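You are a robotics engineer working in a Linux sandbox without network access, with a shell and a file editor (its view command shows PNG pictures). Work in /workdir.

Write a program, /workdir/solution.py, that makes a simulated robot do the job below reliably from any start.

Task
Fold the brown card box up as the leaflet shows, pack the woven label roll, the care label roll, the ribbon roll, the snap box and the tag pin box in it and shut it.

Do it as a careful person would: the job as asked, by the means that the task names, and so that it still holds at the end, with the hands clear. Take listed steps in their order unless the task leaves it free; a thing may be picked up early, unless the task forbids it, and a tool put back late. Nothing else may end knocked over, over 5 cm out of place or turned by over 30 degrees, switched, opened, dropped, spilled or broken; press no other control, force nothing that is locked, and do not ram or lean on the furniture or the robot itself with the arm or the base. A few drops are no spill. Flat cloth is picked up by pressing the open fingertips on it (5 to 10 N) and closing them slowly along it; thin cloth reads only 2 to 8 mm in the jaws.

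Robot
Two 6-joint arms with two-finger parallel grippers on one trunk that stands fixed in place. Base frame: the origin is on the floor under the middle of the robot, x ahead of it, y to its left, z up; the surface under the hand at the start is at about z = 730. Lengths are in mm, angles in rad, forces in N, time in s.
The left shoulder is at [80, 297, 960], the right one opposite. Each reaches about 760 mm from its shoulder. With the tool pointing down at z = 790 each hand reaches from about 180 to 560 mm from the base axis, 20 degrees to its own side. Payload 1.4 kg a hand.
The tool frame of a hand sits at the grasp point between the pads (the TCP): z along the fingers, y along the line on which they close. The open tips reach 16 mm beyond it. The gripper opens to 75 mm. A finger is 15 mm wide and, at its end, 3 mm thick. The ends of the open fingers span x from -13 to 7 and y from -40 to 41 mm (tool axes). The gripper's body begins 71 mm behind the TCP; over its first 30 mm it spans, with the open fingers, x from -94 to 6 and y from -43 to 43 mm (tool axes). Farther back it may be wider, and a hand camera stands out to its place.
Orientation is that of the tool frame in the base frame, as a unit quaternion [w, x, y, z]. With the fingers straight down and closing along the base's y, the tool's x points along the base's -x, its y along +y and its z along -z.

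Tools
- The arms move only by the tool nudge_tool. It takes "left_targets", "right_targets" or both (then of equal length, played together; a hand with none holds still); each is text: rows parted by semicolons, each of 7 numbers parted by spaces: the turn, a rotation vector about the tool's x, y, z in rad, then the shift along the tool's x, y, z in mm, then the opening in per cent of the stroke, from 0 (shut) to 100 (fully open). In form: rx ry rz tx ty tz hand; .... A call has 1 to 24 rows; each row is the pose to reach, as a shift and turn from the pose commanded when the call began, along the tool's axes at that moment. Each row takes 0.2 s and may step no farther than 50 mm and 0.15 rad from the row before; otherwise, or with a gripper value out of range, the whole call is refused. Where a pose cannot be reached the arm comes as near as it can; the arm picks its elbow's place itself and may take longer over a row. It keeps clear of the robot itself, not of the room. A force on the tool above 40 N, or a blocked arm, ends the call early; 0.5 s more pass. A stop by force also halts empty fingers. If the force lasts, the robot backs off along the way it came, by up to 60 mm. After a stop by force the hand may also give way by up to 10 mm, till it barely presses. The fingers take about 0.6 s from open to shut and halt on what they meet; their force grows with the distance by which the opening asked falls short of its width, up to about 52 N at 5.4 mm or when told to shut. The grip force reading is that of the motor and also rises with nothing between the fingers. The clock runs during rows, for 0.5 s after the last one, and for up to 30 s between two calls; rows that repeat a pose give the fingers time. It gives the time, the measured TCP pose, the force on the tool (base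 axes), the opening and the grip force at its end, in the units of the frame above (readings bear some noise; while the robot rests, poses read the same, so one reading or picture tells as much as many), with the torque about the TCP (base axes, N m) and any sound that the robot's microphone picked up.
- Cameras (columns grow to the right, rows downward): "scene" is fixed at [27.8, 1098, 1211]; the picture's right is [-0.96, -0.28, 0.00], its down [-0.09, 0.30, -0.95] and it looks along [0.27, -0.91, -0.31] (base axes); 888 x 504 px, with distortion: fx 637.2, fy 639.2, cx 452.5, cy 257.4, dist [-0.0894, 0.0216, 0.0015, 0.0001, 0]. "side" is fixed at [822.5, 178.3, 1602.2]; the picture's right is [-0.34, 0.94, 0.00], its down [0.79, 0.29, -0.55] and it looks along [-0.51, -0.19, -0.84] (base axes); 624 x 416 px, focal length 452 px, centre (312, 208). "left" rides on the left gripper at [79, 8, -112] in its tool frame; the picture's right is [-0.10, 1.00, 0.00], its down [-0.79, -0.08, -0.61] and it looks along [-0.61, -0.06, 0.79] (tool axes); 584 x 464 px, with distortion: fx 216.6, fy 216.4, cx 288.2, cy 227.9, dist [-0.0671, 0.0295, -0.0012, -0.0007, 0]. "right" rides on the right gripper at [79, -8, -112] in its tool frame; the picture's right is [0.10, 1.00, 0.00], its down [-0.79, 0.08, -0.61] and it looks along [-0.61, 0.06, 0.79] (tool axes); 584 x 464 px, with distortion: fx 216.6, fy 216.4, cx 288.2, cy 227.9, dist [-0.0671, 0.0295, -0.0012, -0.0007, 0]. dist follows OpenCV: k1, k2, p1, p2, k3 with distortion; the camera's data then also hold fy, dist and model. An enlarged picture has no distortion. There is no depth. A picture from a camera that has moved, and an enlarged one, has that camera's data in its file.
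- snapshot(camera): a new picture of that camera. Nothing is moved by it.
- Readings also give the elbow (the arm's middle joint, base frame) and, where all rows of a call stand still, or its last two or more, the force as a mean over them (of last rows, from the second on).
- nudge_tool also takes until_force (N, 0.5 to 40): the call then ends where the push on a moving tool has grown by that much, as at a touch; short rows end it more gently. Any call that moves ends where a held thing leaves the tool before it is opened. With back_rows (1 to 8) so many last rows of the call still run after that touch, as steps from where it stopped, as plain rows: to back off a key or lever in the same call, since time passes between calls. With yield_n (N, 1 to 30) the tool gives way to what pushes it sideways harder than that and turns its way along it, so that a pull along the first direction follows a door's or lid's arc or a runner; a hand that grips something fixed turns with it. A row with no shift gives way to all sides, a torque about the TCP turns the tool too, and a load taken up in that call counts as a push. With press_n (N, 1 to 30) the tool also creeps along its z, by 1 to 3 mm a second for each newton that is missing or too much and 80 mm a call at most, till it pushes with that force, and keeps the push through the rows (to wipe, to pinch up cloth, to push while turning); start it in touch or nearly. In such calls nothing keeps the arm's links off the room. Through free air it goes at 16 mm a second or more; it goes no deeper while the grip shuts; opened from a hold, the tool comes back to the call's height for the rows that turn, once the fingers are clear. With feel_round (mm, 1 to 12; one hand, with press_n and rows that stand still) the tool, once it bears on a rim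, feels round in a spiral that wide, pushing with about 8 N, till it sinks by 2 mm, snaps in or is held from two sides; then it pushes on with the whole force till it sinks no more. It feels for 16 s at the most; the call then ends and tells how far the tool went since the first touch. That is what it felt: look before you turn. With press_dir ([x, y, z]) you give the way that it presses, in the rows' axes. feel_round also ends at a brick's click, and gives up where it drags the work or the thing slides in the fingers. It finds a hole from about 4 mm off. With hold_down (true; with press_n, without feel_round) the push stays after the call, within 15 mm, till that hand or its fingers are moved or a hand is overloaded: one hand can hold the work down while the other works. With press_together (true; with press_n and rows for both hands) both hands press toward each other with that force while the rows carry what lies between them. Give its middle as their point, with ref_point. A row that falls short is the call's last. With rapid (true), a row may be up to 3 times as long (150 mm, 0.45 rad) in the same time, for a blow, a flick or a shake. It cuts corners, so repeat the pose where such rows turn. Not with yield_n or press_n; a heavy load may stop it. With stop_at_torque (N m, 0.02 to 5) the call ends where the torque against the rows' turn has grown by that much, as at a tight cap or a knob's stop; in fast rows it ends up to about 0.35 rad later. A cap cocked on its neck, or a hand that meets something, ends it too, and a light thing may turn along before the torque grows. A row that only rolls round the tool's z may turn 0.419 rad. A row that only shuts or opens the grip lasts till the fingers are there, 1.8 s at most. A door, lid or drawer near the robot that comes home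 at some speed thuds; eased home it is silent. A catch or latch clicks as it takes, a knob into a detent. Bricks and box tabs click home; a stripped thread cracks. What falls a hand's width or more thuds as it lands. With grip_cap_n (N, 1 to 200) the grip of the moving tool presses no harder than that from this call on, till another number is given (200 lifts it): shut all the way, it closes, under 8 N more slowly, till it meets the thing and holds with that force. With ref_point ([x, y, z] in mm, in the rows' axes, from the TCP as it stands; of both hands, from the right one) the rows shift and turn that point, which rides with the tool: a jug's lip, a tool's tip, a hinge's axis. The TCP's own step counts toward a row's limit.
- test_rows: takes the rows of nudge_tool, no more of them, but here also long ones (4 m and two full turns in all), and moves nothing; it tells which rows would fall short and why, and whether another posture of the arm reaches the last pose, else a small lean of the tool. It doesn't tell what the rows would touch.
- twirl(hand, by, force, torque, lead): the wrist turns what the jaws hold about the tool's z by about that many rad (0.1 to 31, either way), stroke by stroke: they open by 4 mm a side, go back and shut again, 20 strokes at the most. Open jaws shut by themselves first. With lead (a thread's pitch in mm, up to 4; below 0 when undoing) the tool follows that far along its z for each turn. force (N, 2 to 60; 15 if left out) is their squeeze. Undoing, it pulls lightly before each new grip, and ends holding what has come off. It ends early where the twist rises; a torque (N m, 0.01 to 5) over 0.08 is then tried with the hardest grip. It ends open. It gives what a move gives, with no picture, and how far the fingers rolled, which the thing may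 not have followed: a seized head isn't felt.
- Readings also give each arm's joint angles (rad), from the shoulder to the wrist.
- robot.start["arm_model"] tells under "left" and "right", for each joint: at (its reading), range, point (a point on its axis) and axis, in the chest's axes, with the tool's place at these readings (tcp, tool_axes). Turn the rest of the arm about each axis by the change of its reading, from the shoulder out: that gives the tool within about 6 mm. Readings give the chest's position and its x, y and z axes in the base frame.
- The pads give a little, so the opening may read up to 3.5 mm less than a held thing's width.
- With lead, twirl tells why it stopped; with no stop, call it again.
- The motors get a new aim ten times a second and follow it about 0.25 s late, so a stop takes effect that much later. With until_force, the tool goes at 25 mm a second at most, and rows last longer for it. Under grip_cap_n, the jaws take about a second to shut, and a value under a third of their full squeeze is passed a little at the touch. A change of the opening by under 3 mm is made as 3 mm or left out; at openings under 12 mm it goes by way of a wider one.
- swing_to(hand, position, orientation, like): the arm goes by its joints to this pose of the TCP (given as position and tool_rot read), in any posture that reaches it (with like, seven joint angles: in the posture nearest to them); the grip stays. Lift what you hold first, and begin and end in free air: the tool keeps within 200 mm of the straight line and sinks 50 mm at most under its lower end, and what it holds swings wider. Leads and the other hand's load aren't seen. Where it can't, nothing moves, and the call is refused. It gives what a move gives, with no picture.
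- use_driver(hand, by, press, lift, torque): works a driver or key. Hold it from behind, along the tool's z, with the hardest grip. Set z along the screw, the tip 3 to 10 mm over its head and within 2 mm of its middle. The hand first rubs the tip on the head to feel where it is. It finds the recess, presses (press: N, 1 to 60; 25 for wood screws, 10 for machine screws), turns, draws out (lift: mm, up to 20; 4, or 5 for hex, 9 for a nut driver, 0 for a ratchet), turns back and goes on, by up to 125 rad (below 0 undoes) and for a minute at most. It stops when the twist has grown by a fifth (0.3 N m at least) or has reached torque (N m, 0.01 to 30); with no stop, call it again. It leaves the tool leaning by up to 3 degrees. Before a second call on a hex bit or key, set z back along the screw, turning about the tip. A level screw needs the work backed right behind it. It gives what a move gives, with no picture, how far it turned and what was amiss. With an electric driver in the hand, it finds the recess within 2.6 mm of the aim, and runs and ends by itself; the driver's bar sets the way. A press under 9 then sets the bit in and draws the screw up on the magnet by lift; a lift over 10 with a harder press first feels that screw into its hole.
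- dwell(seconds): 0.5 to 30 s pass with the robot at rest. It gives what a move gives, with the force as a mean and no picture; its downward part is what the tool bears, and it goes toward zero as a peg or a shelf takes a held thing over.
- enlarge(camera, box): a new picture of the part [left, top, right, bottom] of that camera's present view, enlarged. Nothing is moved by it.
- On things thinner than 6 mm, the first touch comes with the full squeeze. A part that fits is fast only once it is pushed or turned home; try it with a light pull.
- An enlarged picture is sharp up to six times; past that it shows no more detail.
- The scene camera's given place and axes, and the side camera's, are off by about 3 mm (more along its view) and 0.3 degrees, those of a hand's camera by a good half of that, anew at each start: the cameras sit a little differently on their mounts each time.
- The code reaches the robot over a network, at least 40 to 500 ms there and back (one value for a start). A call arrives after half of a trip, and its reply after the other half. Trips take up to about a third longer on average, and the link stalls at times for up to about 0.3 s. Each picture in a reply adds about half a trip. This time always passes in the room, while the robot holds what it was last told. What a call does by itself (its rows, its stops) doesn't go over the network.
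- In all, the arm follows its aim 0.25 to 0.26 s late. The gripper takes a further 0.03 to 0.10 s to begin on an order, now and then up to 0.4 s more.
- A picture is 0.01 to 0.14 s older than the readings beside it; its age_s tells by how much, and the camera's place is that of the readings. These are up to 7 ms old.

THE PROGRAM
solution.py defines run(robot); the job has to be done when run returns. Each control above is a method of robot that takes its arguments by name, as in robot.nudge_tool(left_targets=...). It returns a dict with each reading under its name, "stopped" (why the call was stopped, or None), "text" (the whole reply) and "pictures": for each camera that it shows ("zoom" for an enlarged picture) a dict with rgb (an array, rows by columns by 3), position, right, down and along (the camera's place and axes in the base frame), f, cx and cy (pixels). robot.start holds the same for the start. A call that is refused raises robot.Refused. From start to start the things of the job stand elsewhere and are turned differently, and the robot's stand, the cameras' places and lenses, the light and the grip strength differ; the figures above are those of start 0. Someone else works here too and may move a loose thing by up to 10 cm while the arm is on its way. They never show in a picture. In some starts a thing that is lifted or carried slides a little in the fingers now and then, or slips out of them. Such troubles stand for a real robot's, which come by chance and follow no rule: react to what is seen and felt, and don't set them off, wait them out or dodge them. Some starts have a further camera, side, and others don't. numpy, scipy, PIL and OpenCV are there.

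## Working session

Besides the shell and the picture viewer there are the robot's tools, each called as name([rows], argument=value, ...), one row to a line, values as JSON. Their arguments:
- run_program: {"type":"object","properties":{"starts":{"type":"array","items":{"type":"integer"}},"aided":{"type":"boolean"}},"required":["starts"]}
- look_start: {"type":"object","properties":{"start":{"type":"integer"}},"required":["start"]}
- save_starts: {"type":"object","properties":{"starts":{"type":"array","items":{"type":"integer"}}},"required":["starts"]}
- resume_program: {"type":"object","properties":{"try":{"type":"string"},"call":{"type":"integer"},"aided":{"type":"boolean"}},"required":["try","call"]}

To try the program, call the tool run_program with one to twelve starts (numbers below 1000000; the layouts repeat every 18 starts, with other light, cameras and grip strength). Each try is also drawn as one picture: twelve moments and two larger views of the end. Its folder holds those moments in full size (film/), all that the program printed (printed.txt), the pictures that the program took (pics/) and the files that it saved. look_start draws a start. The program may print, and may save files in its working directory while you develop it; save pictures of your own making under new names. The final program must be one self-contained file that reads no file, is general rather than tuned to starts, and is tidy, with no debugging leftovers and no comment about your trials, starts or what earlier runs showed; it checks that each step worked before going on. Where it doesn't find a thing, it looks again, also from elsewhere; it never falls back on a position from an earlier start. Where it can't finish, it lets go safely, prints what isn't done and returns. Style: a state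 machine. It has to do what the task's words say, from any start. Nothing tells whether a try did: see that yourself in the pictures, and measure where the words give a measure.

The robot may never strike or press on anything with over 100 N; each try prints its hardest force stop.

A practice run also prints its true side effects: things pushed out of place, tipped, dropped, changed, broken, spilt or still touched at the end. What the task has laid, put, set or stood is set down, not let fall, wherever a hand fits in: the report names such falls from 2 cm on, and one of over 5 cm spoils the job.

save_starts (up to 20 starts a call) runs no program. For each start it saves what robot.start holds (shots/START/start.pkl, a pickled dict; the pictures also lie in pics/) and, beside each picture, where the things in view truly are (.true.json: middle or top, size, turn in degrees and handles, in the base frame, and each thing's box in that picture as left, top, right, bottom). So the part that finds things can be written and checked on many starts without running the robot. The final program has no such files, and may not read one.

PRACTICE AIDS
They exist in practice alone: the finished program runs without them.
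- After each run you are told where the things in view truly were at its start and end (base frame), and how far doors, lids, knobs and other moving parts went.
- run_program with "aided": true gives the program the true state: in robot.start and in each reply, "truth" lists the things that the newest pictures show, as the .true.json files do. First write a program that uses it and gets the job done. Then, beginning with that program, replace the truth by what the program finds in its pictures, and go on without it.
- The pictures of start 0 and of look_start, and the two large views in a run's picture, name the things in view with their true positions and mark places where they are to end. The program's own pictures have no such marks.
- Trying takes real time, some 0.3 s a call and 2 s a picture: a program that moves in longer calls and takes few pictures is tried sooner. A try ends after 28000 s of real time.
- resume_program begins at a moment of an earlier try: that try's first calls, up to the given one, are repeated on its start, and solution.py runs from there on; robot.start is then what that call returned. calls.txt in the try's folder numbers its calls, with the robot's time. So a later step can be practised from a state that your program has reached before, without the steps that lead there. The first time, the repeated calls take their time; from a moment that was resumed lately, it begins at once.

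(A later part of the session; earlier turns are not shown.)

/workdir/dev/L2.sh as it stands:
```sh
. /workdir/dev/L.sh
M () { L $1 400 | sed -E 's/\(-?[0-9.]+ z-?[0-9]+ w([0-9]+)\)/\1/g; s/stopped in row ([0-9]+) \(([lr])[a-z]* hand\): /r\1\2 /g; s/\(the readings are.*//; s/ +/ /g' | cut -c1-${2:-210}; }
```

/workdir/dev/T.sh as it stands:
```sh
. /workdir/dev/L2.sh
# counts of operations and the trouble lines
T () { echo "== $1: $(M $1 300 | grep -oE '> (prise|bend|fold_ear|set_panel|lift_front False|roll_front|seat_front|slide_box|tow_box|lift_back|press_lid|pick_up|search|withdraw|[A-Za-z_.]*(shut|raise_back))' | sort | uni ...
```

```bash
cd /workdir; . dev/T.sh; M runs/152_start113 230 | sed -n '/lift_front/,$p' | head -24; echo ======; M runs/152_start120 200 | sed -n '/fold_ear/,$p' | grep -vE "^(hold|> pick_up|> set_down|\[[0-9]+\]hold)" | head -48
```

```text
> lift_front False L s25 (0,0,1,0) R s25 gap34 LOOK@378 0.992 (0.992) 
> lift_front True L s25 (0,0,1,0) R s24 gap30 LOOK@387 0.978 (0.978) 373,11,185 front=43/33 top=8/29 inner=5/-0
[403]> roll_front L s22 (15,0,1,0) R s19 gap28 LOOK@406 0.715 (0.687,0.715) STOP@417 r2l the held t STOP@418 r3l the held t @432 FAIL 0.11 376,14,185 rs=89/88 ls=44 front=89/49 top=88/29 inner=91/-0 @436 FAIL 0.13 376,14,185 rs=89
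front: the box was not recognised
> withdraw @441 FAIL 0.10 376,14,185 rs=89/88 ls=44 front=89/49 top=88/28 inner=91/-1
front: the box was not recognised @445 FAIL 0.11 376,14,185 rs=89/88 ls=44/44 front=89/43 top=88/25 inner=91/-1
> withdraw @450 FAIL 0.10 376,14,185 rs=89/88 ls=44 front=89/49 top=88/28 inner=91/-1
front: the box was not recognised @454 FAIL 0.09 376,14,185 rs=89/88 ls=44/44 front=89/43 top=88/25 inner=91/-1
> withdraw @459 FAIL 0.10 376,14,185 rs=89/88 ls=44 front=89/49 top=88/29 inner=91/-1
front: the box was not recognised @463 FAIL 0.07 376,14,185 rs=89/88 ls=44 front=89/43 top=88/25 inner=91/-1
> withdraw @468 FAIL 0.10 376,14,185 rs=89/88 ls=44 front=89/49 top=88/28 inner=91/-1
front: the box was not recognised @472 FAIL 0.06 376,14,185 rs=89/88 ls=44 front=89/43 top=88/25 inner=91/-1
> withdraw @477 FAIL 0.11 376,14,185 rs=89/88 ls=44 front=89/49 top=88/28 inner=91/-1
front: the box was not recognised @481 FAIL 0.08 376,14,185 rs=89/88 ls=44/44 front=89/43 top=88/25 inner=91/-1
> withdraw @486 FAIL 0.11 376,14,185 rs=89/88 ls=44 front=89/49 top=88/28 inner=91/-1
front: the box was not recognised @490 FAIL 0.07 376,14,185 rs=89/88 ls=44/43 front=89/43 top=88/25 inner=91/-1
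> withdraw @495 FAIL 0.11 376,14,185 rs=89/88 ls=44 front=89/49 top=88/28 inner=91/-1
front: the box was not recognised @499 FAIL 0.07 376,14,185 rs=89/88 ls=44/43 front=89/43 top=88/25 inner=91/-1
> withdraw @504 FAIL 0.10 376,14,185 rs=89/88 ls=44 front=89/49 top=88/28 inner=91/-1
front: the box was not recognised @508 FAIL 0.08 376,14,185 rs=89/88 ls=44/43 front=89/43 top=88/25 inner=91/-1
> withdraw @513 FAIL 0.10 376,14,185 rs=89/88 ls=44 front=89/49 top=88/28 inner=91/-1
front: the box was not recognised @517 FAIL 0.09 376,14,185 rs=89/88 ls=44/43 front=89/43 top=88/25 inner=91/-1
> withdraw @522 FAIL 0.10 376,14,185 rs=89/88 ls=44 front=89/49 top=88/28 inner=91/-1
front: the box was not recognised @526 FAIL 0.07 376,14,185 rs=89/88 ls=44/43 front=89/43 top=88/25 inner=91/-1
======
[162]> fold_ear left back ear 161 R s25 (R,0.4,20.4) L s25 gap55 370,56,-170 ls=74/73 lfe=-14/-14 lbe=80/81
[177]> fold_ear left back ear 161 R s25 (R,0.8,12.3) L s25 gap37 369,58,-170 ls=75/75 lfe=-13/-14 lbe=84/84
[192]> fold_ear left back ear 161 R s25 (R,0.8,12.3) L s25 gap37 369,58,-170 ls=74/74 lfe=-14/-14 lbe=88/86
[207]> fold_ear right back ear 161 R s24 (R,0,23.5) L s25 gap56 LOOK@210 0.695 (0.695,0.693,0.695) 370,59,-169 rs=76 rfe=-14 rbe=88/89
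[222]> fold_ear left front ear 158 L s25 (R,0.4,11.5) R s25 gap50 STOP@227 r3l the force 
ears: stopped: r3l the force on the tool passed its limit at 40 N 
> withdraw 370,57,-170 ls=74/74 lfe=-13/-13 lbe=85/86
[236]> fold_ear left back ear 161 R s25 (R,0.4,13) L s25 gap45 369,58,-169 ls=73/73 lfe=-13/-13 lbe=92/92
[251]> fold_ear left front ear 158 L s25 (R,0.4,11.5) R s25 gap50 369,56,-170 ls=72/72 lfe=91/92 lbe=91/92
[266]> slide_box L s25 ((0,-140),left,0,0,9) R s25 ((0,200),right,0,0,9) gap160 401,41,-179 
> fold_ear right front ear 158 L s17 (R,0.4,13.6) R s25 gap66 401,41,-179 rs=73 rfe=88/89 rbe=89/88
[294]> set_panel right side 95 L s25 (0,-0.25,1,0) LOOK@297 0.868 (0.868) 400,41,-179 rs=85
[304]> set_panel left side 95 L s4 (25,0.5,-1,0) 360,21,-170 [-2.5 5 2 ] ls=29/28
[314]> bend left side 97 L s25 (25,-0.15,1,0.12) R s25 gap44 LOOK@317 0.993 (0.993) 357,21,-170 ls=45/45
[326]> bend left side 97 L s25 (25,-0.15,1,0.12) R s25 gap35 LOOK@329 1.01 (1.01) [-6.9 2.2 1 ] 356,22,-169 ls=45/45
[338]> bend left side 97 L s25 (0,-0.15,1,0.12) R s23 gap33 LOOK@341 0.994 (0.994) 357,21,-169 ls=45/45
[350]> bend left side 97 L s25 (0,-0.15,1,0.12) R s24 gap33 356,21,-169 ls=45/45
[362]> bend left side 97 L s25 (0,-0.15,1,0.12) R s23 gap33 LOOK@365 1 (1) 356,21,-169 ls=45/45
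[374]> bend left side 97 L s25 (0,-0.15,1,0.12) R s24 gap33 LOOK@377 1 (1) 356,22,-169 ls=45/45
[386]> bend left side 97 L s25 (0,-0.15,1,0.12) R s23 gap33 LOOK@389 0.994 (0.994) 356,22,-169 ls=45/45
[398]> slide_box L s25 ((0,-140),left,0,0,9) R s25 ((0,200),right,0,0,9) gap166 375,13,-175 
> lift_front False L s23 (0,0,1,0) R s25 gap32
> lift_front True L s23 (0,0,1,0) R s23 gap38 377,12,-175 front=31/32 top=1/34 inner=40/1
[437]> roll_front L s25 (-15,0,1,0) R s16 gap23 STOP@457 r3l the held t @463 heard: click, click @472 FAIL 0.79 377,9,-175 rs=90/89 ls=90 front=89/89 top=88/81 inner=91/98 @476 0.80 378,13,-175 lfe=86
> seat_front L s25 (25,0,1) LOOK@479 0.751 (0.751) @487 0.89 378,13,-175 lfe=90/111 front=88/89 top=88/90 inner=91/90
[487]> tow_box L s25 (0,0,-1,0) @500 0.85 394,104,-165 ls=90/27 lfe=90/111
> prise right wing R s25 (0,0,1,0) LOOK@503 0.865 (0.865) 74 74 59 59 58 74 59 59 57 = True
[515]> bend right wing 170 R s25 (13,0,-1,0.2) L s8 gap36 @533 0.86 391,103,-165 [-6.9 4.8 2 ] ls=90/27 lfe=90/111 rw=97/97
[533]> tow_box L s25 (0,0,-1,0) LOOK@536 0.868 (0.868) [-6.1 5.1 2.4] @546 0.85 383,93,-183 [-6 5.1 2 ] ls=90 lfe=90/111
> prise left wing R s25 (-26,0,-1,0) 74 74 57 56 55 75 56 56 55 = True
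[561]> bend left wing 170 R s13 (-26,0.15,1,0.2) L s25 gap31 @581 FAIL 0.77 388,93,-183 [-11.2 12.4 5 ] ls=90/27 lfe=90/111 lw=95/98 @585 0.83 392,85,-187 ls=90/27 lfe=90/111 lw=99/98
[585]> prise flap R s23 (0,0,-1,0) LOOK@588 0.6 (0.574,0.583,0.6) 75 75 59 58 57 74 58 57 55 = True
[600]> bend flap 125 R s25 (40,0,-1,0.2) L s12 gap25 LOOK@603 0.604 (0.604,0.333,0.604) 390,83,-186 ls=90 lfe=90/111 flap=52/55
[616]> tow_box L s25 (0,0,-1,0) @629 0.84 379,27,-176 lfe=90/111
> lift_back R s25 (right wing,-15,-1) L s25 gap29 @641 0.87 377,29,-178 lfe=90/111 back=19 lid=0/-0 rw=93/91
[641]> lid False R s25 (0,0,-1,0) L s25 (-20,0,-1,0) gap112 @654 0.88 376,29,-178 lfe=90/111 back=42 lid=0/1
pack: the box does not look as expected
> withdraw
[708]> set_down None way n2 zmax90 s6 to [323 4 733] LOOK@712 0.122 (0.0617,0,0.122) [94.1 -28 11 ] LOOK@712 0.173 (0.12,0,0.173) [94.1 -28 11 ]
pack: the box does not look as expected
> withdraw
[713]> set_down None way n2 zmax90 s17 to [323 4 733] LOOK@717 0.135 (0.134,0.0172,0.135) [94.1 -28 11 ] LOOK@717 0.195 (0.194,0,0.195) [94.1 -28 11 ]
pack: the box does not look as expected
> withdraw
[718]> set_down way n9 zmax62 s14 to [344 163 730]
pack: the box has moved
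> withdraw
[739]> set_down way n11 zmax62 s25 to [344 223 730]
```

```bash
cd /workdir; ls; wc -l src/*; cat src/8_job.py
```

```text
build.py
dev
e.sh
mont.py
pics
runs
shots
solution.py
src
start0
v
   210 src/1_base.py
   250 src/2_pictures.py
    73 src/3_finding.py
   119 src/4_rig.py
   291 src/5_cell.py
   451 src/6_folding.py
   193 src/7_packing.py
   222 src/8_job.py
  1809 total
"§ The job"
class GiveUp(Exception):
    """A step has failed too often."""
WINDOWS={**dict.fromkeys(SIDES,(83,125)),**dict.fromkeys(EARS[:2],(80,110)),**dict.fromkeys(EARS[2:],(86,125)),**dict.fromkeys(WINGS,(87,125)),'flap':(50,150)}
"# Where the box lies for each stage: its least x, its least distance from the table's edge, how far it lies to the side that its front faces, and by how many degrees its lid is turned away from the robot. Panels on the robot's side need table under their edges."
STAGES={'near side':(400,172,25,4),'walls':(368,48,42,5),'near ear':(396,48,42,1),'front':(374,55,12,4),'near wing':(395,108,105,15),'cover':(382,55,92,-3),'contents':(380,70,25,4)}
"# No more than a corner of the blank juts out over the table's edge."
OVERHANG=75
class Job:
    """The state machine. Each state makes one move, checks its outcome and names the state to go on with."""
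    def __init__(self,robot):
        self.cell=Cell(robot);self.belief=self.cell.belief
        self.tries=Counter();self.prised=set();self.in_doubt=();self.stage=None;self.state=self.survey
    def run(self):
        shaken=False
        while self.state:
            try:
                if shaken: self.recover()
                shaken=False;self.state=self.state()
            except(Trouble,ArithmeticError,LookupError,ValueError) as trouble:
                print(f'{self.state.__name__}: {trouble}');shaken=True
                self.attempt('get past '+self.state.__name__,16)
    def attempt(self,what,limit):
        """Count a try at something. Later tries choose more freely among the ways to do it."""
        self.cell.variety=min(12,5*self.tries[what]);self.tries[what]+=1
        if self.tries[what]>limit: raise GiveUp(f'could not {what}')
    def recover(self):
        self.cell.withdraw()
        if self.state!=self.survey and not self.cell.hold: self.check_creases()
    def work_on(self,*creases):
        """Mark creases as unknown until they have been measured again."""
        self.in_doubt=creases
    def check_creases(self):
        self.cell.observe(*self.in_doubt);self.in_doubt=()
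    def is_set(self,name): return WINDOWS[name][0]<=self.belief.angle(name)<=WINDOWS[name][1]
    def nearest_first(self,names): return sorted(names,key=lambda name:self.belief.crease(name)[0,3])
    def work_pose(self,stage):
        """Where the box is to lie for a stage, turned the way that is nearer to how it lies now."""
        cell=self.cell;least_x,from_edge,y,turn=STAGES[stage];x=max(least_x,cell.near_edge+from_edge)
        if np.cos(self.belief.part('box')[2])<0: return np.array([x,y,np.radians(180+turn)])
        return np.array([x,min(-y,cell.left_bound-290),np.radians(-turn)])
    def position(self,stage):
        """Bring the box to its place for a stage. Once there, it may drift while the work goes well."""
        goal=self.work_pose(stage);leeway=1.7 if stage==self.stage and not self.cell.variety else 1
        for _ in range(5):
            x,y,turn=self.belief.part('box')-goal;near=stage.startswith('near')
            if -13*(1 if near else leeway)<x<(12+18*near)*leeway and abs(y)<20*leeway and abs(wrap(turn))<0.1*leeway: break
            if self.make_room([goal],CLEAR-12): continue
            (tow_box if self.belief.angle('front')>80 else slide_box)(self.cell,goal);self.cell.observe();leeway*=1.15
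        self.stage=stage
    def zone(self,goals):
        """Points on the table that the box covers on its way to some poses."""
        start=self.belief.part('box');points=fold_points(panel_frames(self.belief.angles()),FACE_PANEL,FACE_POINT)[::2]
        changes=[np.r_[goal[:2]-start[:2],wrap(goal[2]-start[2])] for goal in goals]
        poses=[start+t*change for change in changes for t in np.linspace(0,1,6)]
        return np.vstack([apply(box_frame(pose),points)[:,:2] for pose in poses or[start]])
    def in_the_way(self,goals,margin):
        zone=self.zone(goals);gaps={name:cdist([place[:2,3]],zone).min() for name,place in self.cell.items.items()}
        return sorted((name for name in gaps if gaps[name]<margin),key=lambda name:-self.cell.items[name][0,3])
    def make_room(self,goals,margin):
        """Move one item that is in the way to a free spot. Returns whether there was any."""
        names=self.in_the_way(goals,margin)
        if names: self.attempt(f'move the {names[0]} aside',7);self.set_aside(names[0],self.zone(goals))
        return bool(names)
    def spare_places(self,name,origin,zone):
        folded={**dict.fromkeys(CREASES,90),'back':46,'lid':0,'flap':65}
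        later=apply(box_frame(self.work_pose('contents'))@inverse(self.belief.box()),self.belief.standing(folded))
        return spare_places(self.cell,name,origin[:2,3],zone,np.r_[later,self.cell.obstacles(skip=[name,*NAMES])])
    def set_aside(self,name,zone):
        spare=self.spare_places(name,self.cell.items[name],zone);hold,slack=plan_hold(self.cell,name,spare)
        reach=min(np.linalg.norm(from_shoulder(hand,self.cell.items[name][:3,3])) for hand in HANDS)
        if slack<3 and reach>630 and self.tries[f'draw the {name} nearer']<4:
            self.attempt(f'draw the {name} nearer',4);draw_nearer(self.cell,name)
        elif hold is None: raise Trouble(f'no way to move the {name} was found')
        else: set_down(self.cell,pick_up(self.cell,hold),spare)
    def tend_items(self):
        """Set down an item that a trouble has left in a hand, and look for those that are lost."""
        cell=self.cell
        if cell.hold and is_held(cell,cell.hold):
            hold=cell.hold;start=cell.aim(hold.hand)@inverse(hold.at(frame(),0).pose)
            fits_in=self.state==self.pack and best_place(cell,hold,None)[0]>-3 and self.tries['get past pack']%3
            set_down(cell,start,None if fits_in else self.spare_places(hold.name,start,self.zone([self.work_pose('contents')])))
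        cell.hold=None;lost=[name for name in ITEMS if name not in cell.places()]
        if lost and(missing:=search(cell,lost)): raise Trouble(f'the {missing[0]} was not found')
    def survey(self):
        """Find the blank and the items, and learn the arms' errors from views of the blank."""
        cell,belief=self.cell,self.belief;self.attempt('find the box and the items',4)
        pictures=[cell.snapshot(camera) for camera in('scene',*HANDS)]
        belief.forget();belief.expect('box',belief.locate(pictures)[0],[25,25,0.1])
        for picture in pictures: belief.align(picture)
        if not cell.calibrate(): return self.survey
        cell.travel(dict.fromkeys(HANDS));cell.call('dwell',seconds=0.5);pictures=pictures[1:]+[cell.snapshot(hand) for hand in HANDS]
        blank=apply(belief.box(),RIM_POINT);limit=blank[:,0].min()+OVERHANG
        edges=[edge for picture in pictures if(edge:=find_table_edge(belief,picture,limit))]
        if not edges and limit>240: raise Trouble("the table's edge was not seen")
        cell.near_edge=np.median(edges or[limit])
        self.tend_items();items=np.array([place[:2,3] for place in cell.items.values()])
        cell.far_bound=max(items[:,0].max()+45,630)
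        cell.right_bound=min(items[:,1].min(),-360)-70;cell.left_bound=max(items[:,1].max()+60,blank[:,1].max()+20,230)
        return self.clear
    def clear(self):
        """Move items that lie where the blank is to be folded."""
        self.tend_items()
        return self.clear if self.make_room([self.work_pose('near side'),self.work_pose('walls')],CLEAR) else self.sides
    def raise_leaf(self,name,final,stage):
        self.attempt(f'fold the {name}',14);self.tend_items();self.position(stage);self.work_on(*(NAMES[i] for i in CARRIED[name]))
        if self.belief.angle(name)>=20 or name in self.prised:
            self.prised.discard(name);bend(self.cell,name,final);self.check_creases();return
        if not prise(self.cell,name): self.check_creases()
        if self.belief.angle(name)>4.5: self.prised.add(name)
        self.work_on()
    def can_lie_flat(self,side): return all(self.belief.angle(ear)<45 for ear in EARS if PANELS[ear].parent==side)
    def sides(self):
        for name,stage in zip(self.nearest_first(SIDES),('near side','walls')):
            if not self.is_set(name) and self.can_lie_flat(name): self.raise_leaf(name,170,stage);return self.sides
        return self.ears
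    def right_a_side(self,tolerance,tries):
        """Stand up a side that leans too far, unless that was tried often enough. Returns whether it did."""
        for name in SIDES:
            what=f'right the {name} to within {tolerance} degrees';angle=self.belief.angle(name)
            if abs(angle-90.5)>tolerance and self.tries[what]<tries:
                self.attempt(what,tries);self.work_on(name)
                if angle<58: bend(self.cell,name,97)
                else: set_panel(self.cell,name,95,90)
                self.check_creases()
                return True
        return False
    def ears(self):
        """Turn the four ears in, and leave the sides upright."""
        if any(self.belief.angle(name)<65 and self.can_lie_flat(name) for name in SIDES): return self.sides
        if self.right_a_side(26,4): return self.ears
        near,far=self.nearest_first(EARS[:2])
        for name in(*self.nearest_first(EARS[2:])[::-1],far,near):
            if not self.is_set(name) and(self.tries[f'fold the {name}']<4 or self.belief.angle(name)<65):
                self.attempt(f'fold the {name}',8);self.position('near ear' if name==near else 'walls');self.work_on(*(NAMES[i] for i in CARRIED[PANELS[name].parent]))
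                fold_ear(self.cell,name,158 if 'front' in name else 161);self.check_creases()
                return self.ears
        return self.ears if self.right_a_side(5.5,1) else self.front
    def front(self):
        """Raise the front wall, and roll it over the ears until its tabs click."""
        cell,belief=self.cell,self.belief
        if belief.angle('front')<=80 and self.right_a_side(10,3): return self.front
        self.attempt('lock the front wall',14);self.position('front');self.work_on(*FRONT_WALL)
        if belief.angle('front')<7: lift_front(cell,False)
        if belief.angle('front')<28: lift_front(cell,True)
        elif belief.angle('front')<=80 or not cell.clicks:
            roll_front(cell)
            if not cell.clicks: self.work_on(*FRONT_WALL,*SIDES)
        self.check_creases()
        if belief.angle('front')<=80: return self.front
        self.work_on('front');seat_front(cell);self.check_creases();self.tries['seat the front wall']+=1
        is_locked=belief.angle('front')>80 and(cell.clicks or self.tries['seat the front wall']>2)
        return self.cover if is_locked else self.front
    def cover(self):
        """Crease the lid's wings and its flap."""
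        for name,final,stage in zip((*self.nearest_first(WINGS),'flap'),(170,170,125),('near wing','cover','cover')):
            if not self.is_set(name): self.raise_leaf(name,final,stage);return self.cover
        return self.back
    def back(self):
        angle=self.belief.angle('back')
        if angle>38: return self.pack
        self.attempt('raise the back wall',7);self.position('contents');self.work_on('back','lid')
        if angle<15: lift_back(self.cell)
        else: Lid(self.cell).raise_back()
        self.check_creases()
        return self.back
    def pack(self):
        """Put the next item in its slot, by way of a nearer spot if need be, and look into the box."""
        cell=self.cell;self.tend_items()
        name=next((name for name in ITEMS if name not in cell.packed or not fits(name,cell.packed[name])),None)
        if name is None: return self.shut
        self.attempt(f'pack the {name}',9);self.position('contents');hold,slack=plan_hold(cell,name)
        tries=self.tries[f'pack the {name}']
        if slack<(2 if tries==1 else -3) and name in cell.items and tries%3: self.set_aside(name,self.zone([]));return self.pack
        if hold is None: raise Trouble(f'no way to pack the {name} was found')
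        set_down(cell,pick_up(cell,hold),None);self.check_contents()
        return self.pack
    def check_contents(self):
        cell=self.cell;names=list(cell.packed);pictures=cell.observe()
        finds=[spot_items(cell,picture,names,self.belief.box()[:3,3],(110,110)) for picture in pictures]
        for name in names:
            cell.forget(name);seen=[found[name] for found in finds if name in found]
            if seen: cell.note(name,max(seen,key=lambda find:find[0])[1])
    def gape(self): return 180-self.belief.angle('back')-self.belief.angle('lid')
    def right_a_wing(self):
        """Tilt in a wing that might catch on a side; after a failure, both. Returns whether it did."""
        failures=self.tries['shut the lid']
        for name in WINGS:
            what=f'right the {name} after {failures} failures'
            if(failures or self.belief.angle(name)<85) and not self.tries[what]:
                self.attempt(what,1);self.work_on(name);set_panel(self.cell,name,106,97)
                return True
        return False
    def shut(self):
        if self.gape()>50:
            self.position('contents');self.work_on(*COVER);self.check_creases()
            if self.right_a_wing(): return self.shut
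        self.attempt('shut the lid',8);self.work_on('back','lid','flap')
        if self.gape()<12: press_lid(self.cell)
        else: Lid(self.cell).shut()
        return self.check
    def check(self):
        """Let the card settle with the hands off, and see that the lid has stayed down."""
        self.cell.travel(dict.fromkeys(HANDS));self.cell.call('dwell',seconds=5);self.check_creases()
        if self.gape()>(3 if self.tries['shut the lid']<3 else 6) or self.belief.angle('flap')<75: return self.shut
        self.cell.observe(*SIDES);self.cell.travel(dict.fromkeys(HANDS))
        if min(map(self.belief.angle,SIDES))<75: raise GiveUp('a side of the box leans out')
        return None
    def abandon(self,reason):
        """Let go safely and tell what is left to do."""
        with suppress(Trouble): self.cell.withdraw()
        with suppress(Trouble):
            if self.cell.hold: self.tend_items()
        with suppress(Trouble): self.cell.travel(dict.fromkeys(HANDS))
        unpacked=', '.join(name for name in ITEMS if name not in self.cell.packed) or 'nothing'
        lid='shut' if self.gape()<6 and not self.in_doubt else 'not shut'
        print(f'Not done: {reason} (state {self.state.__name__}). The lid is {lid}. Still to pack: {unpacked}.')
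def run(robot):
    job=Job(robot)
    try: job.run()
    except GiveUp as reason: job.abandon(reason)
    else: print('The box is folded, packed and shut.')
```

```bash
cd /workdir; . dev/T.sh; M runs/152_start113 230 | head -90
```

```text
 [0] s1.02 l1.00 r0.99 l1.00 r0.99 l1.02 l0.99 l0.98 r1.00 r0.99 r0.99 edge 212 edge 212 edge 212 edge 212
> search ITEM@33 clr 2.69 [-9 -5] 0 ITEM@33 rr 1.91 [-10 -6] 0 ITEM@37 sb 1.54 [-5 -10] -3.5 ITEM@37 tpb 1.52 [-4 -9] -3 = ()
[37]hold ribbon roll spot (right,37,0.785) s14
> pick_up (ribbon roll,right,37,0.785) ITEM@40 rr 1.91 [-10 -7] 0 ITEM@42 rr 1.76 [-11 -8] 0
> set_down way n16 zmax34 s25 to [552 -257 730]
[53]hold snap box spot (right,47,0) s14
> pick_up (snap box,right,47,0) ITEM@56 sb 1.4 [-10 -5] 1 ITEM@58 sb 1.38 [-12 -6] 2.5
> set_down way n23 zmax59 s25 to [468 -305 730]
[69]hold care label roll spot (right,16,0.524) s14
> pick_up (care label roll,right,16,0.524) ITEM@72 clr 3.21 [-9 -3] 0 ITEM@74 clr 2.82 [-10 -2] 0
> set_down way n16 zmax35 s25 to [372 -317 730]
[85]hold woven label roll spot (right,0,0.262) s14
> pick_up (woven label roll,right,0,0.262) ITEM@88 wlr 2.07 [-11 -4] 0 ITEM@90 wlr 2.12 [-10 -6] 0
> set_down way n12 zmax35 s24 to [312 -365 730]
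[101]> slide_box L s25 ((0,-140),left,0,0,9) R s25 ((0,200),right,0,0.25,9) gap53 LOOK@105 1 (1) [-8 -4 -0.6] 393,26,182 
> prise right side L s24 (0,0,-1,0) LOOK@117 1.01 (1.01) 75 75 64 61 60 74 60 59 58 = True
[129]> bend right side 170 R s25 (25,-0.15,1,0.2) L s24 gap33 LOOK@132 1 (1) 390,24,184 rs=89/89 rfe=-40/-41 rbe=-41/-41
[146]> slide_box L s25 ((0,-140),left,0,0,9) R s25 ((0,200),right,0,0,9) gap163 LOOK@150 0.994 (0.994) [-7.9 -5.8 -0.8] 367,44,185 
> prise left side L s25 (48,0,1,0) LOOK@160 1.01 (1.01) 75 75 66 66 65 75 66 66 65 = True
[172]> bend left side 170 L s17 (25,-0.15,1,0.2) R s25 gap34 LOOK@175 1.01 (1.01) 366,49,188 ls=84/84 lfe=-9/-10 lbe=-10/-10
[189]> fold_ear left back ear 161 R s25 (R,0.4,21.6) L s25 gap36 LOOK@192 0.943 (0.943) 366,47,188 ls=71/71 lfe=-10/-10 lbe=90/89
[204]> fold_ear right back ear 161 R s21 (R,0,26.8) L s25 gap40 LOOK@207 0.823 (0.823) 368,49,187 rs=83 rfe=-40 rbe=96/95
[219]> fold_ear left front ear 158 L s25 (R,0.4,11.6) R s25 gap59 LOOK@222 0.989 (0.989) 367,48,187 ls=71/71 lfe=86/88 lbe=89/89
[234]> slide_box L s25 ((0,-140),left,0,0,9) R s25 ((0,200),right,0,0,9) gap187 LOOK@238 1.01 (1.01) [-7.3 -6.1 -0.8] 392,43,182 
> fold_ear right front ear 158 L s25 (R,0.4,19.9) R s25 gap38 LOOK@248 1.01 (1.01) 392,43,182 rs=83 rfe=91/92 rbe=96/95
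[260]> set_panel right side 95 L s25 (0,0,1,0) LOOK@263 0.993 (0.993) [-9.7 -4.5 -1 ] 391,44,182 rs=90
[270]> set_panel left side 95 L s9 (25,0.5,-1,0) LOOK@273 0.973 (0.973) 339,20,192 ls=30/28
[280]> bend left side 97 L s25 (25,-0.15,1,0.12) R s25 gap38 LOOK@283 0.984 (0.984) 337,20,193 ls=45/44
[292]> bend left side 97 L s25 (25,-0.15,1,0.12) R s25 gap33 LOOK@295 0.989 (0.989) 337,20,193 ls=45/44
[304]> bend left side 97 L s25 (25,0,1,0.12) R s25 gap43 LOOK@307 1 (1) 337,21,193 ls=45
[316]> bend left side 97 L s25 (25,-0.15,1,0.12) R s25 gap34 LOOK@319 0.99 (0.99) 336,22,193 [-8.2 -3.3 -1 ] ls=45/44
[328]> bend left side 97 L s25 (25,0,1,0.12) R s25 gap43 LOOK@331 0.994 (0.994) 336,22,193 ls=44
[340]> bend left side 97 L s25 (25,0,1,0.12) R s25 gap43 LOOK@343 0.994 (0.994) 336,22,193 ls=45/44
[352]> bend left side 97 L s25 (25,0,1,0.12) R s25 gap28 LOOK@355 1 (1) 335,22,194 ls=45/44
[364]> slide_box L s25 ((0,-140),left,0,0,9) R s25 ((0,200),right,0,0,9) gap171 LOOK@368 0.921 (0.921) [-7.2 -5.2 -0.6] 372,11,185 
> lift_front False L s25 (0,0,1,0) R s25 gap34 LOOK@378 0.992 (0.992) 
> lift_front True L s25 (0,0,1,0) R s24 gap30 LOOK@387 0.978 (0.978) 373,11,185 front=43/33 top=8/29 inner=5/-0
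[403]> roll_front L s22 (15,0,1,0) R s19 gap28 LOOK@406 0.715 (0.687,0.715) STOP@417 r2l the held t STOP@418 r3l the held t @432 FAIL 0.11 376,14,185 rs=89/88 ls=44 front=89/49 top=88/29 inner=91/-0 @436 FAIL 0.13 376,14,185 rs=89
front: the box was not recognised
> withdraw @441 FAIL 0.10 376,14,185 rs=89/88 ls=44 front=89/49 top=88/28 inner=91/-1
front: the box was not recognised @445 FAIL 0.11 376,14,185 rs=89/88 ls=44/44 front=89/43 top=88/25 inner=91/-1
> withdraw @450 FAIL 0.10 376,14,185 rs=89/88 ls=44 front=89/49 top=88/28 inner=91/-1
front: the box was not recognised @454 FAIL 0.09 376,14,185 rs=89/88 ls=44/44 front=89/43 top=88/25 inner=91/-1
> withdraw @459 FAIL 0.10 376,14,185 rs=89/88 ls=44 front=89/49 top=88/29 inner=91/-1
front: the box was not recognised @463 FAIL 0.07 376,14,185 rs=89/88 ls=44 front=89/43 top=88/25 inner=91/-1
> withdraw @468 FAIL 0.10 376,14,185 rs=89/88 ls=44 front=89/49 top=88/28 inner=91/-1
front: the box was not recognised @472 FAIL 0.06 376,14,185 rs=89/88 ls=44 front=89/43 top=88/25 inner=91/-1
> withdraw @477 FAIL 0.11 376,14,185 rs=89/88 ls=44 front=89/49 top=88/28 inner=91/-1
front: the box was not recognised @481 FAIL 0.08 376,14,185 rs=89/88 ls=44/44 front=89/43 top=88/25 inner=91/-1
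> withdraw @486 FAIL 0.11 376,14,185 rs=89/88 ls=44 front=89/49 top=88/28 inner=91/-1
front: the box was not recognised @490 FAIL 0.07 376,14,185 rs=89/88 ls=44/43 front=89/43 top=88/25 inner=91/-1
> withdraw @495 FAIL 0.11 376,14,185 rs=89/88 ls=44 front=89/49 top=88/28 inner=91/-1
front: the box was not recognised @499 FAIL 0.07 376,14,185 rs=89/88 ls=44/43 front=89/43 top=88/25 inner=91/-1
> withdraw @504 FAIL 0.10 376,14,185 rs=89/88 ls=44 front=89/49 top=88/28 inner=91/-1
front: the box was not recognised @508 FAIL 0.08 376,14,185 rs=89/88 ls=44/43 front=89/43 top=88/25 inner=91/-1
> withdraw @513 FAIL 0.10 376,14,185 rs=89/88 ls=44 front=89/49 top=88/28 inner=91/-1
front: the box was not recognised @517 FAIL 0.09 376,14,185 rs=89/88 ls=44/43 front=89/43 top=88/25 inner=91/-1
> withdraw @522 FAIL 0.10 376,14,185 rs=89/88 ls=44 front=89/49 top=88/28 inner=91/-1
front: the box was not recognised @526 FAIL 0.07 376,14,185 rs=89/88 ls=44/43 front=89/43 top=88/25 inner=91/-1
> withdraw @531 FAIL 0.13 376,14,185 rs=89/88 ls=44 front=89/49 top=88/28 inner=91/-1
front: the box was not recognised @535 FAIL 0.07 376,14,185 rs=89/88 ls=44 front=89/43 top=88/25 inner=91/-1
> withdraw @540 FAIL 0.13 376,14,185 rs=89/88 ls=44 front=89/49 top=88/28 inner=91/-1
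front: the box was not recognised @544 FAIL 0.06 376,14,185 rs=89/88 ls=44/43 front=89/43 top=88/25 inner=91/-1
> withdraw @549 FAIL 0.12 376,14,185 rs=89/88 ls=44 front=89/49 top=88/28 inner=91/-1
front: the box was not recognised @553 FAIL 0.11 376,14,185 rs=89/88 ls=44/43 front=89/43 top=88/25 inner=91/-1
> withdraw @558 FAIL 0.11 376,14,185 rs=89/88 ls=44 front=89/49 top=88/28 inner=91/-1
front: the box was not recognised @562 FAIL 0.12 376,14,185 rs=89/88 ls=44/43 front=89/43 top=88/25 inner=91/-1
> withdraw @567 FAIL 0.12 376,14,185 rs=89/88 ls=44 front=89/49 top=88/28 inner=91/-1
front: the box was not recognised @571 FAIL 0.09 376,14,185 rs=89/88 ls=44/43 front=89/43 top=88/25 inner=91/-1
> withdraw @576 FAIL 0.12 376,14,185 rs=89/88 ls=44 front=89/49 top=88/28 inner=91/-1
front: the box was not recognised @580 FAIL 0.08 376,14,185 rs=89/88 ls=44/43 front=89/43 top=88/25 inner=91/-1
Not done: could not get past front (state front) The lid is not shut Still to pack: woven label roll, care label roll, ribbon roll, snap box, tag pin box.
```

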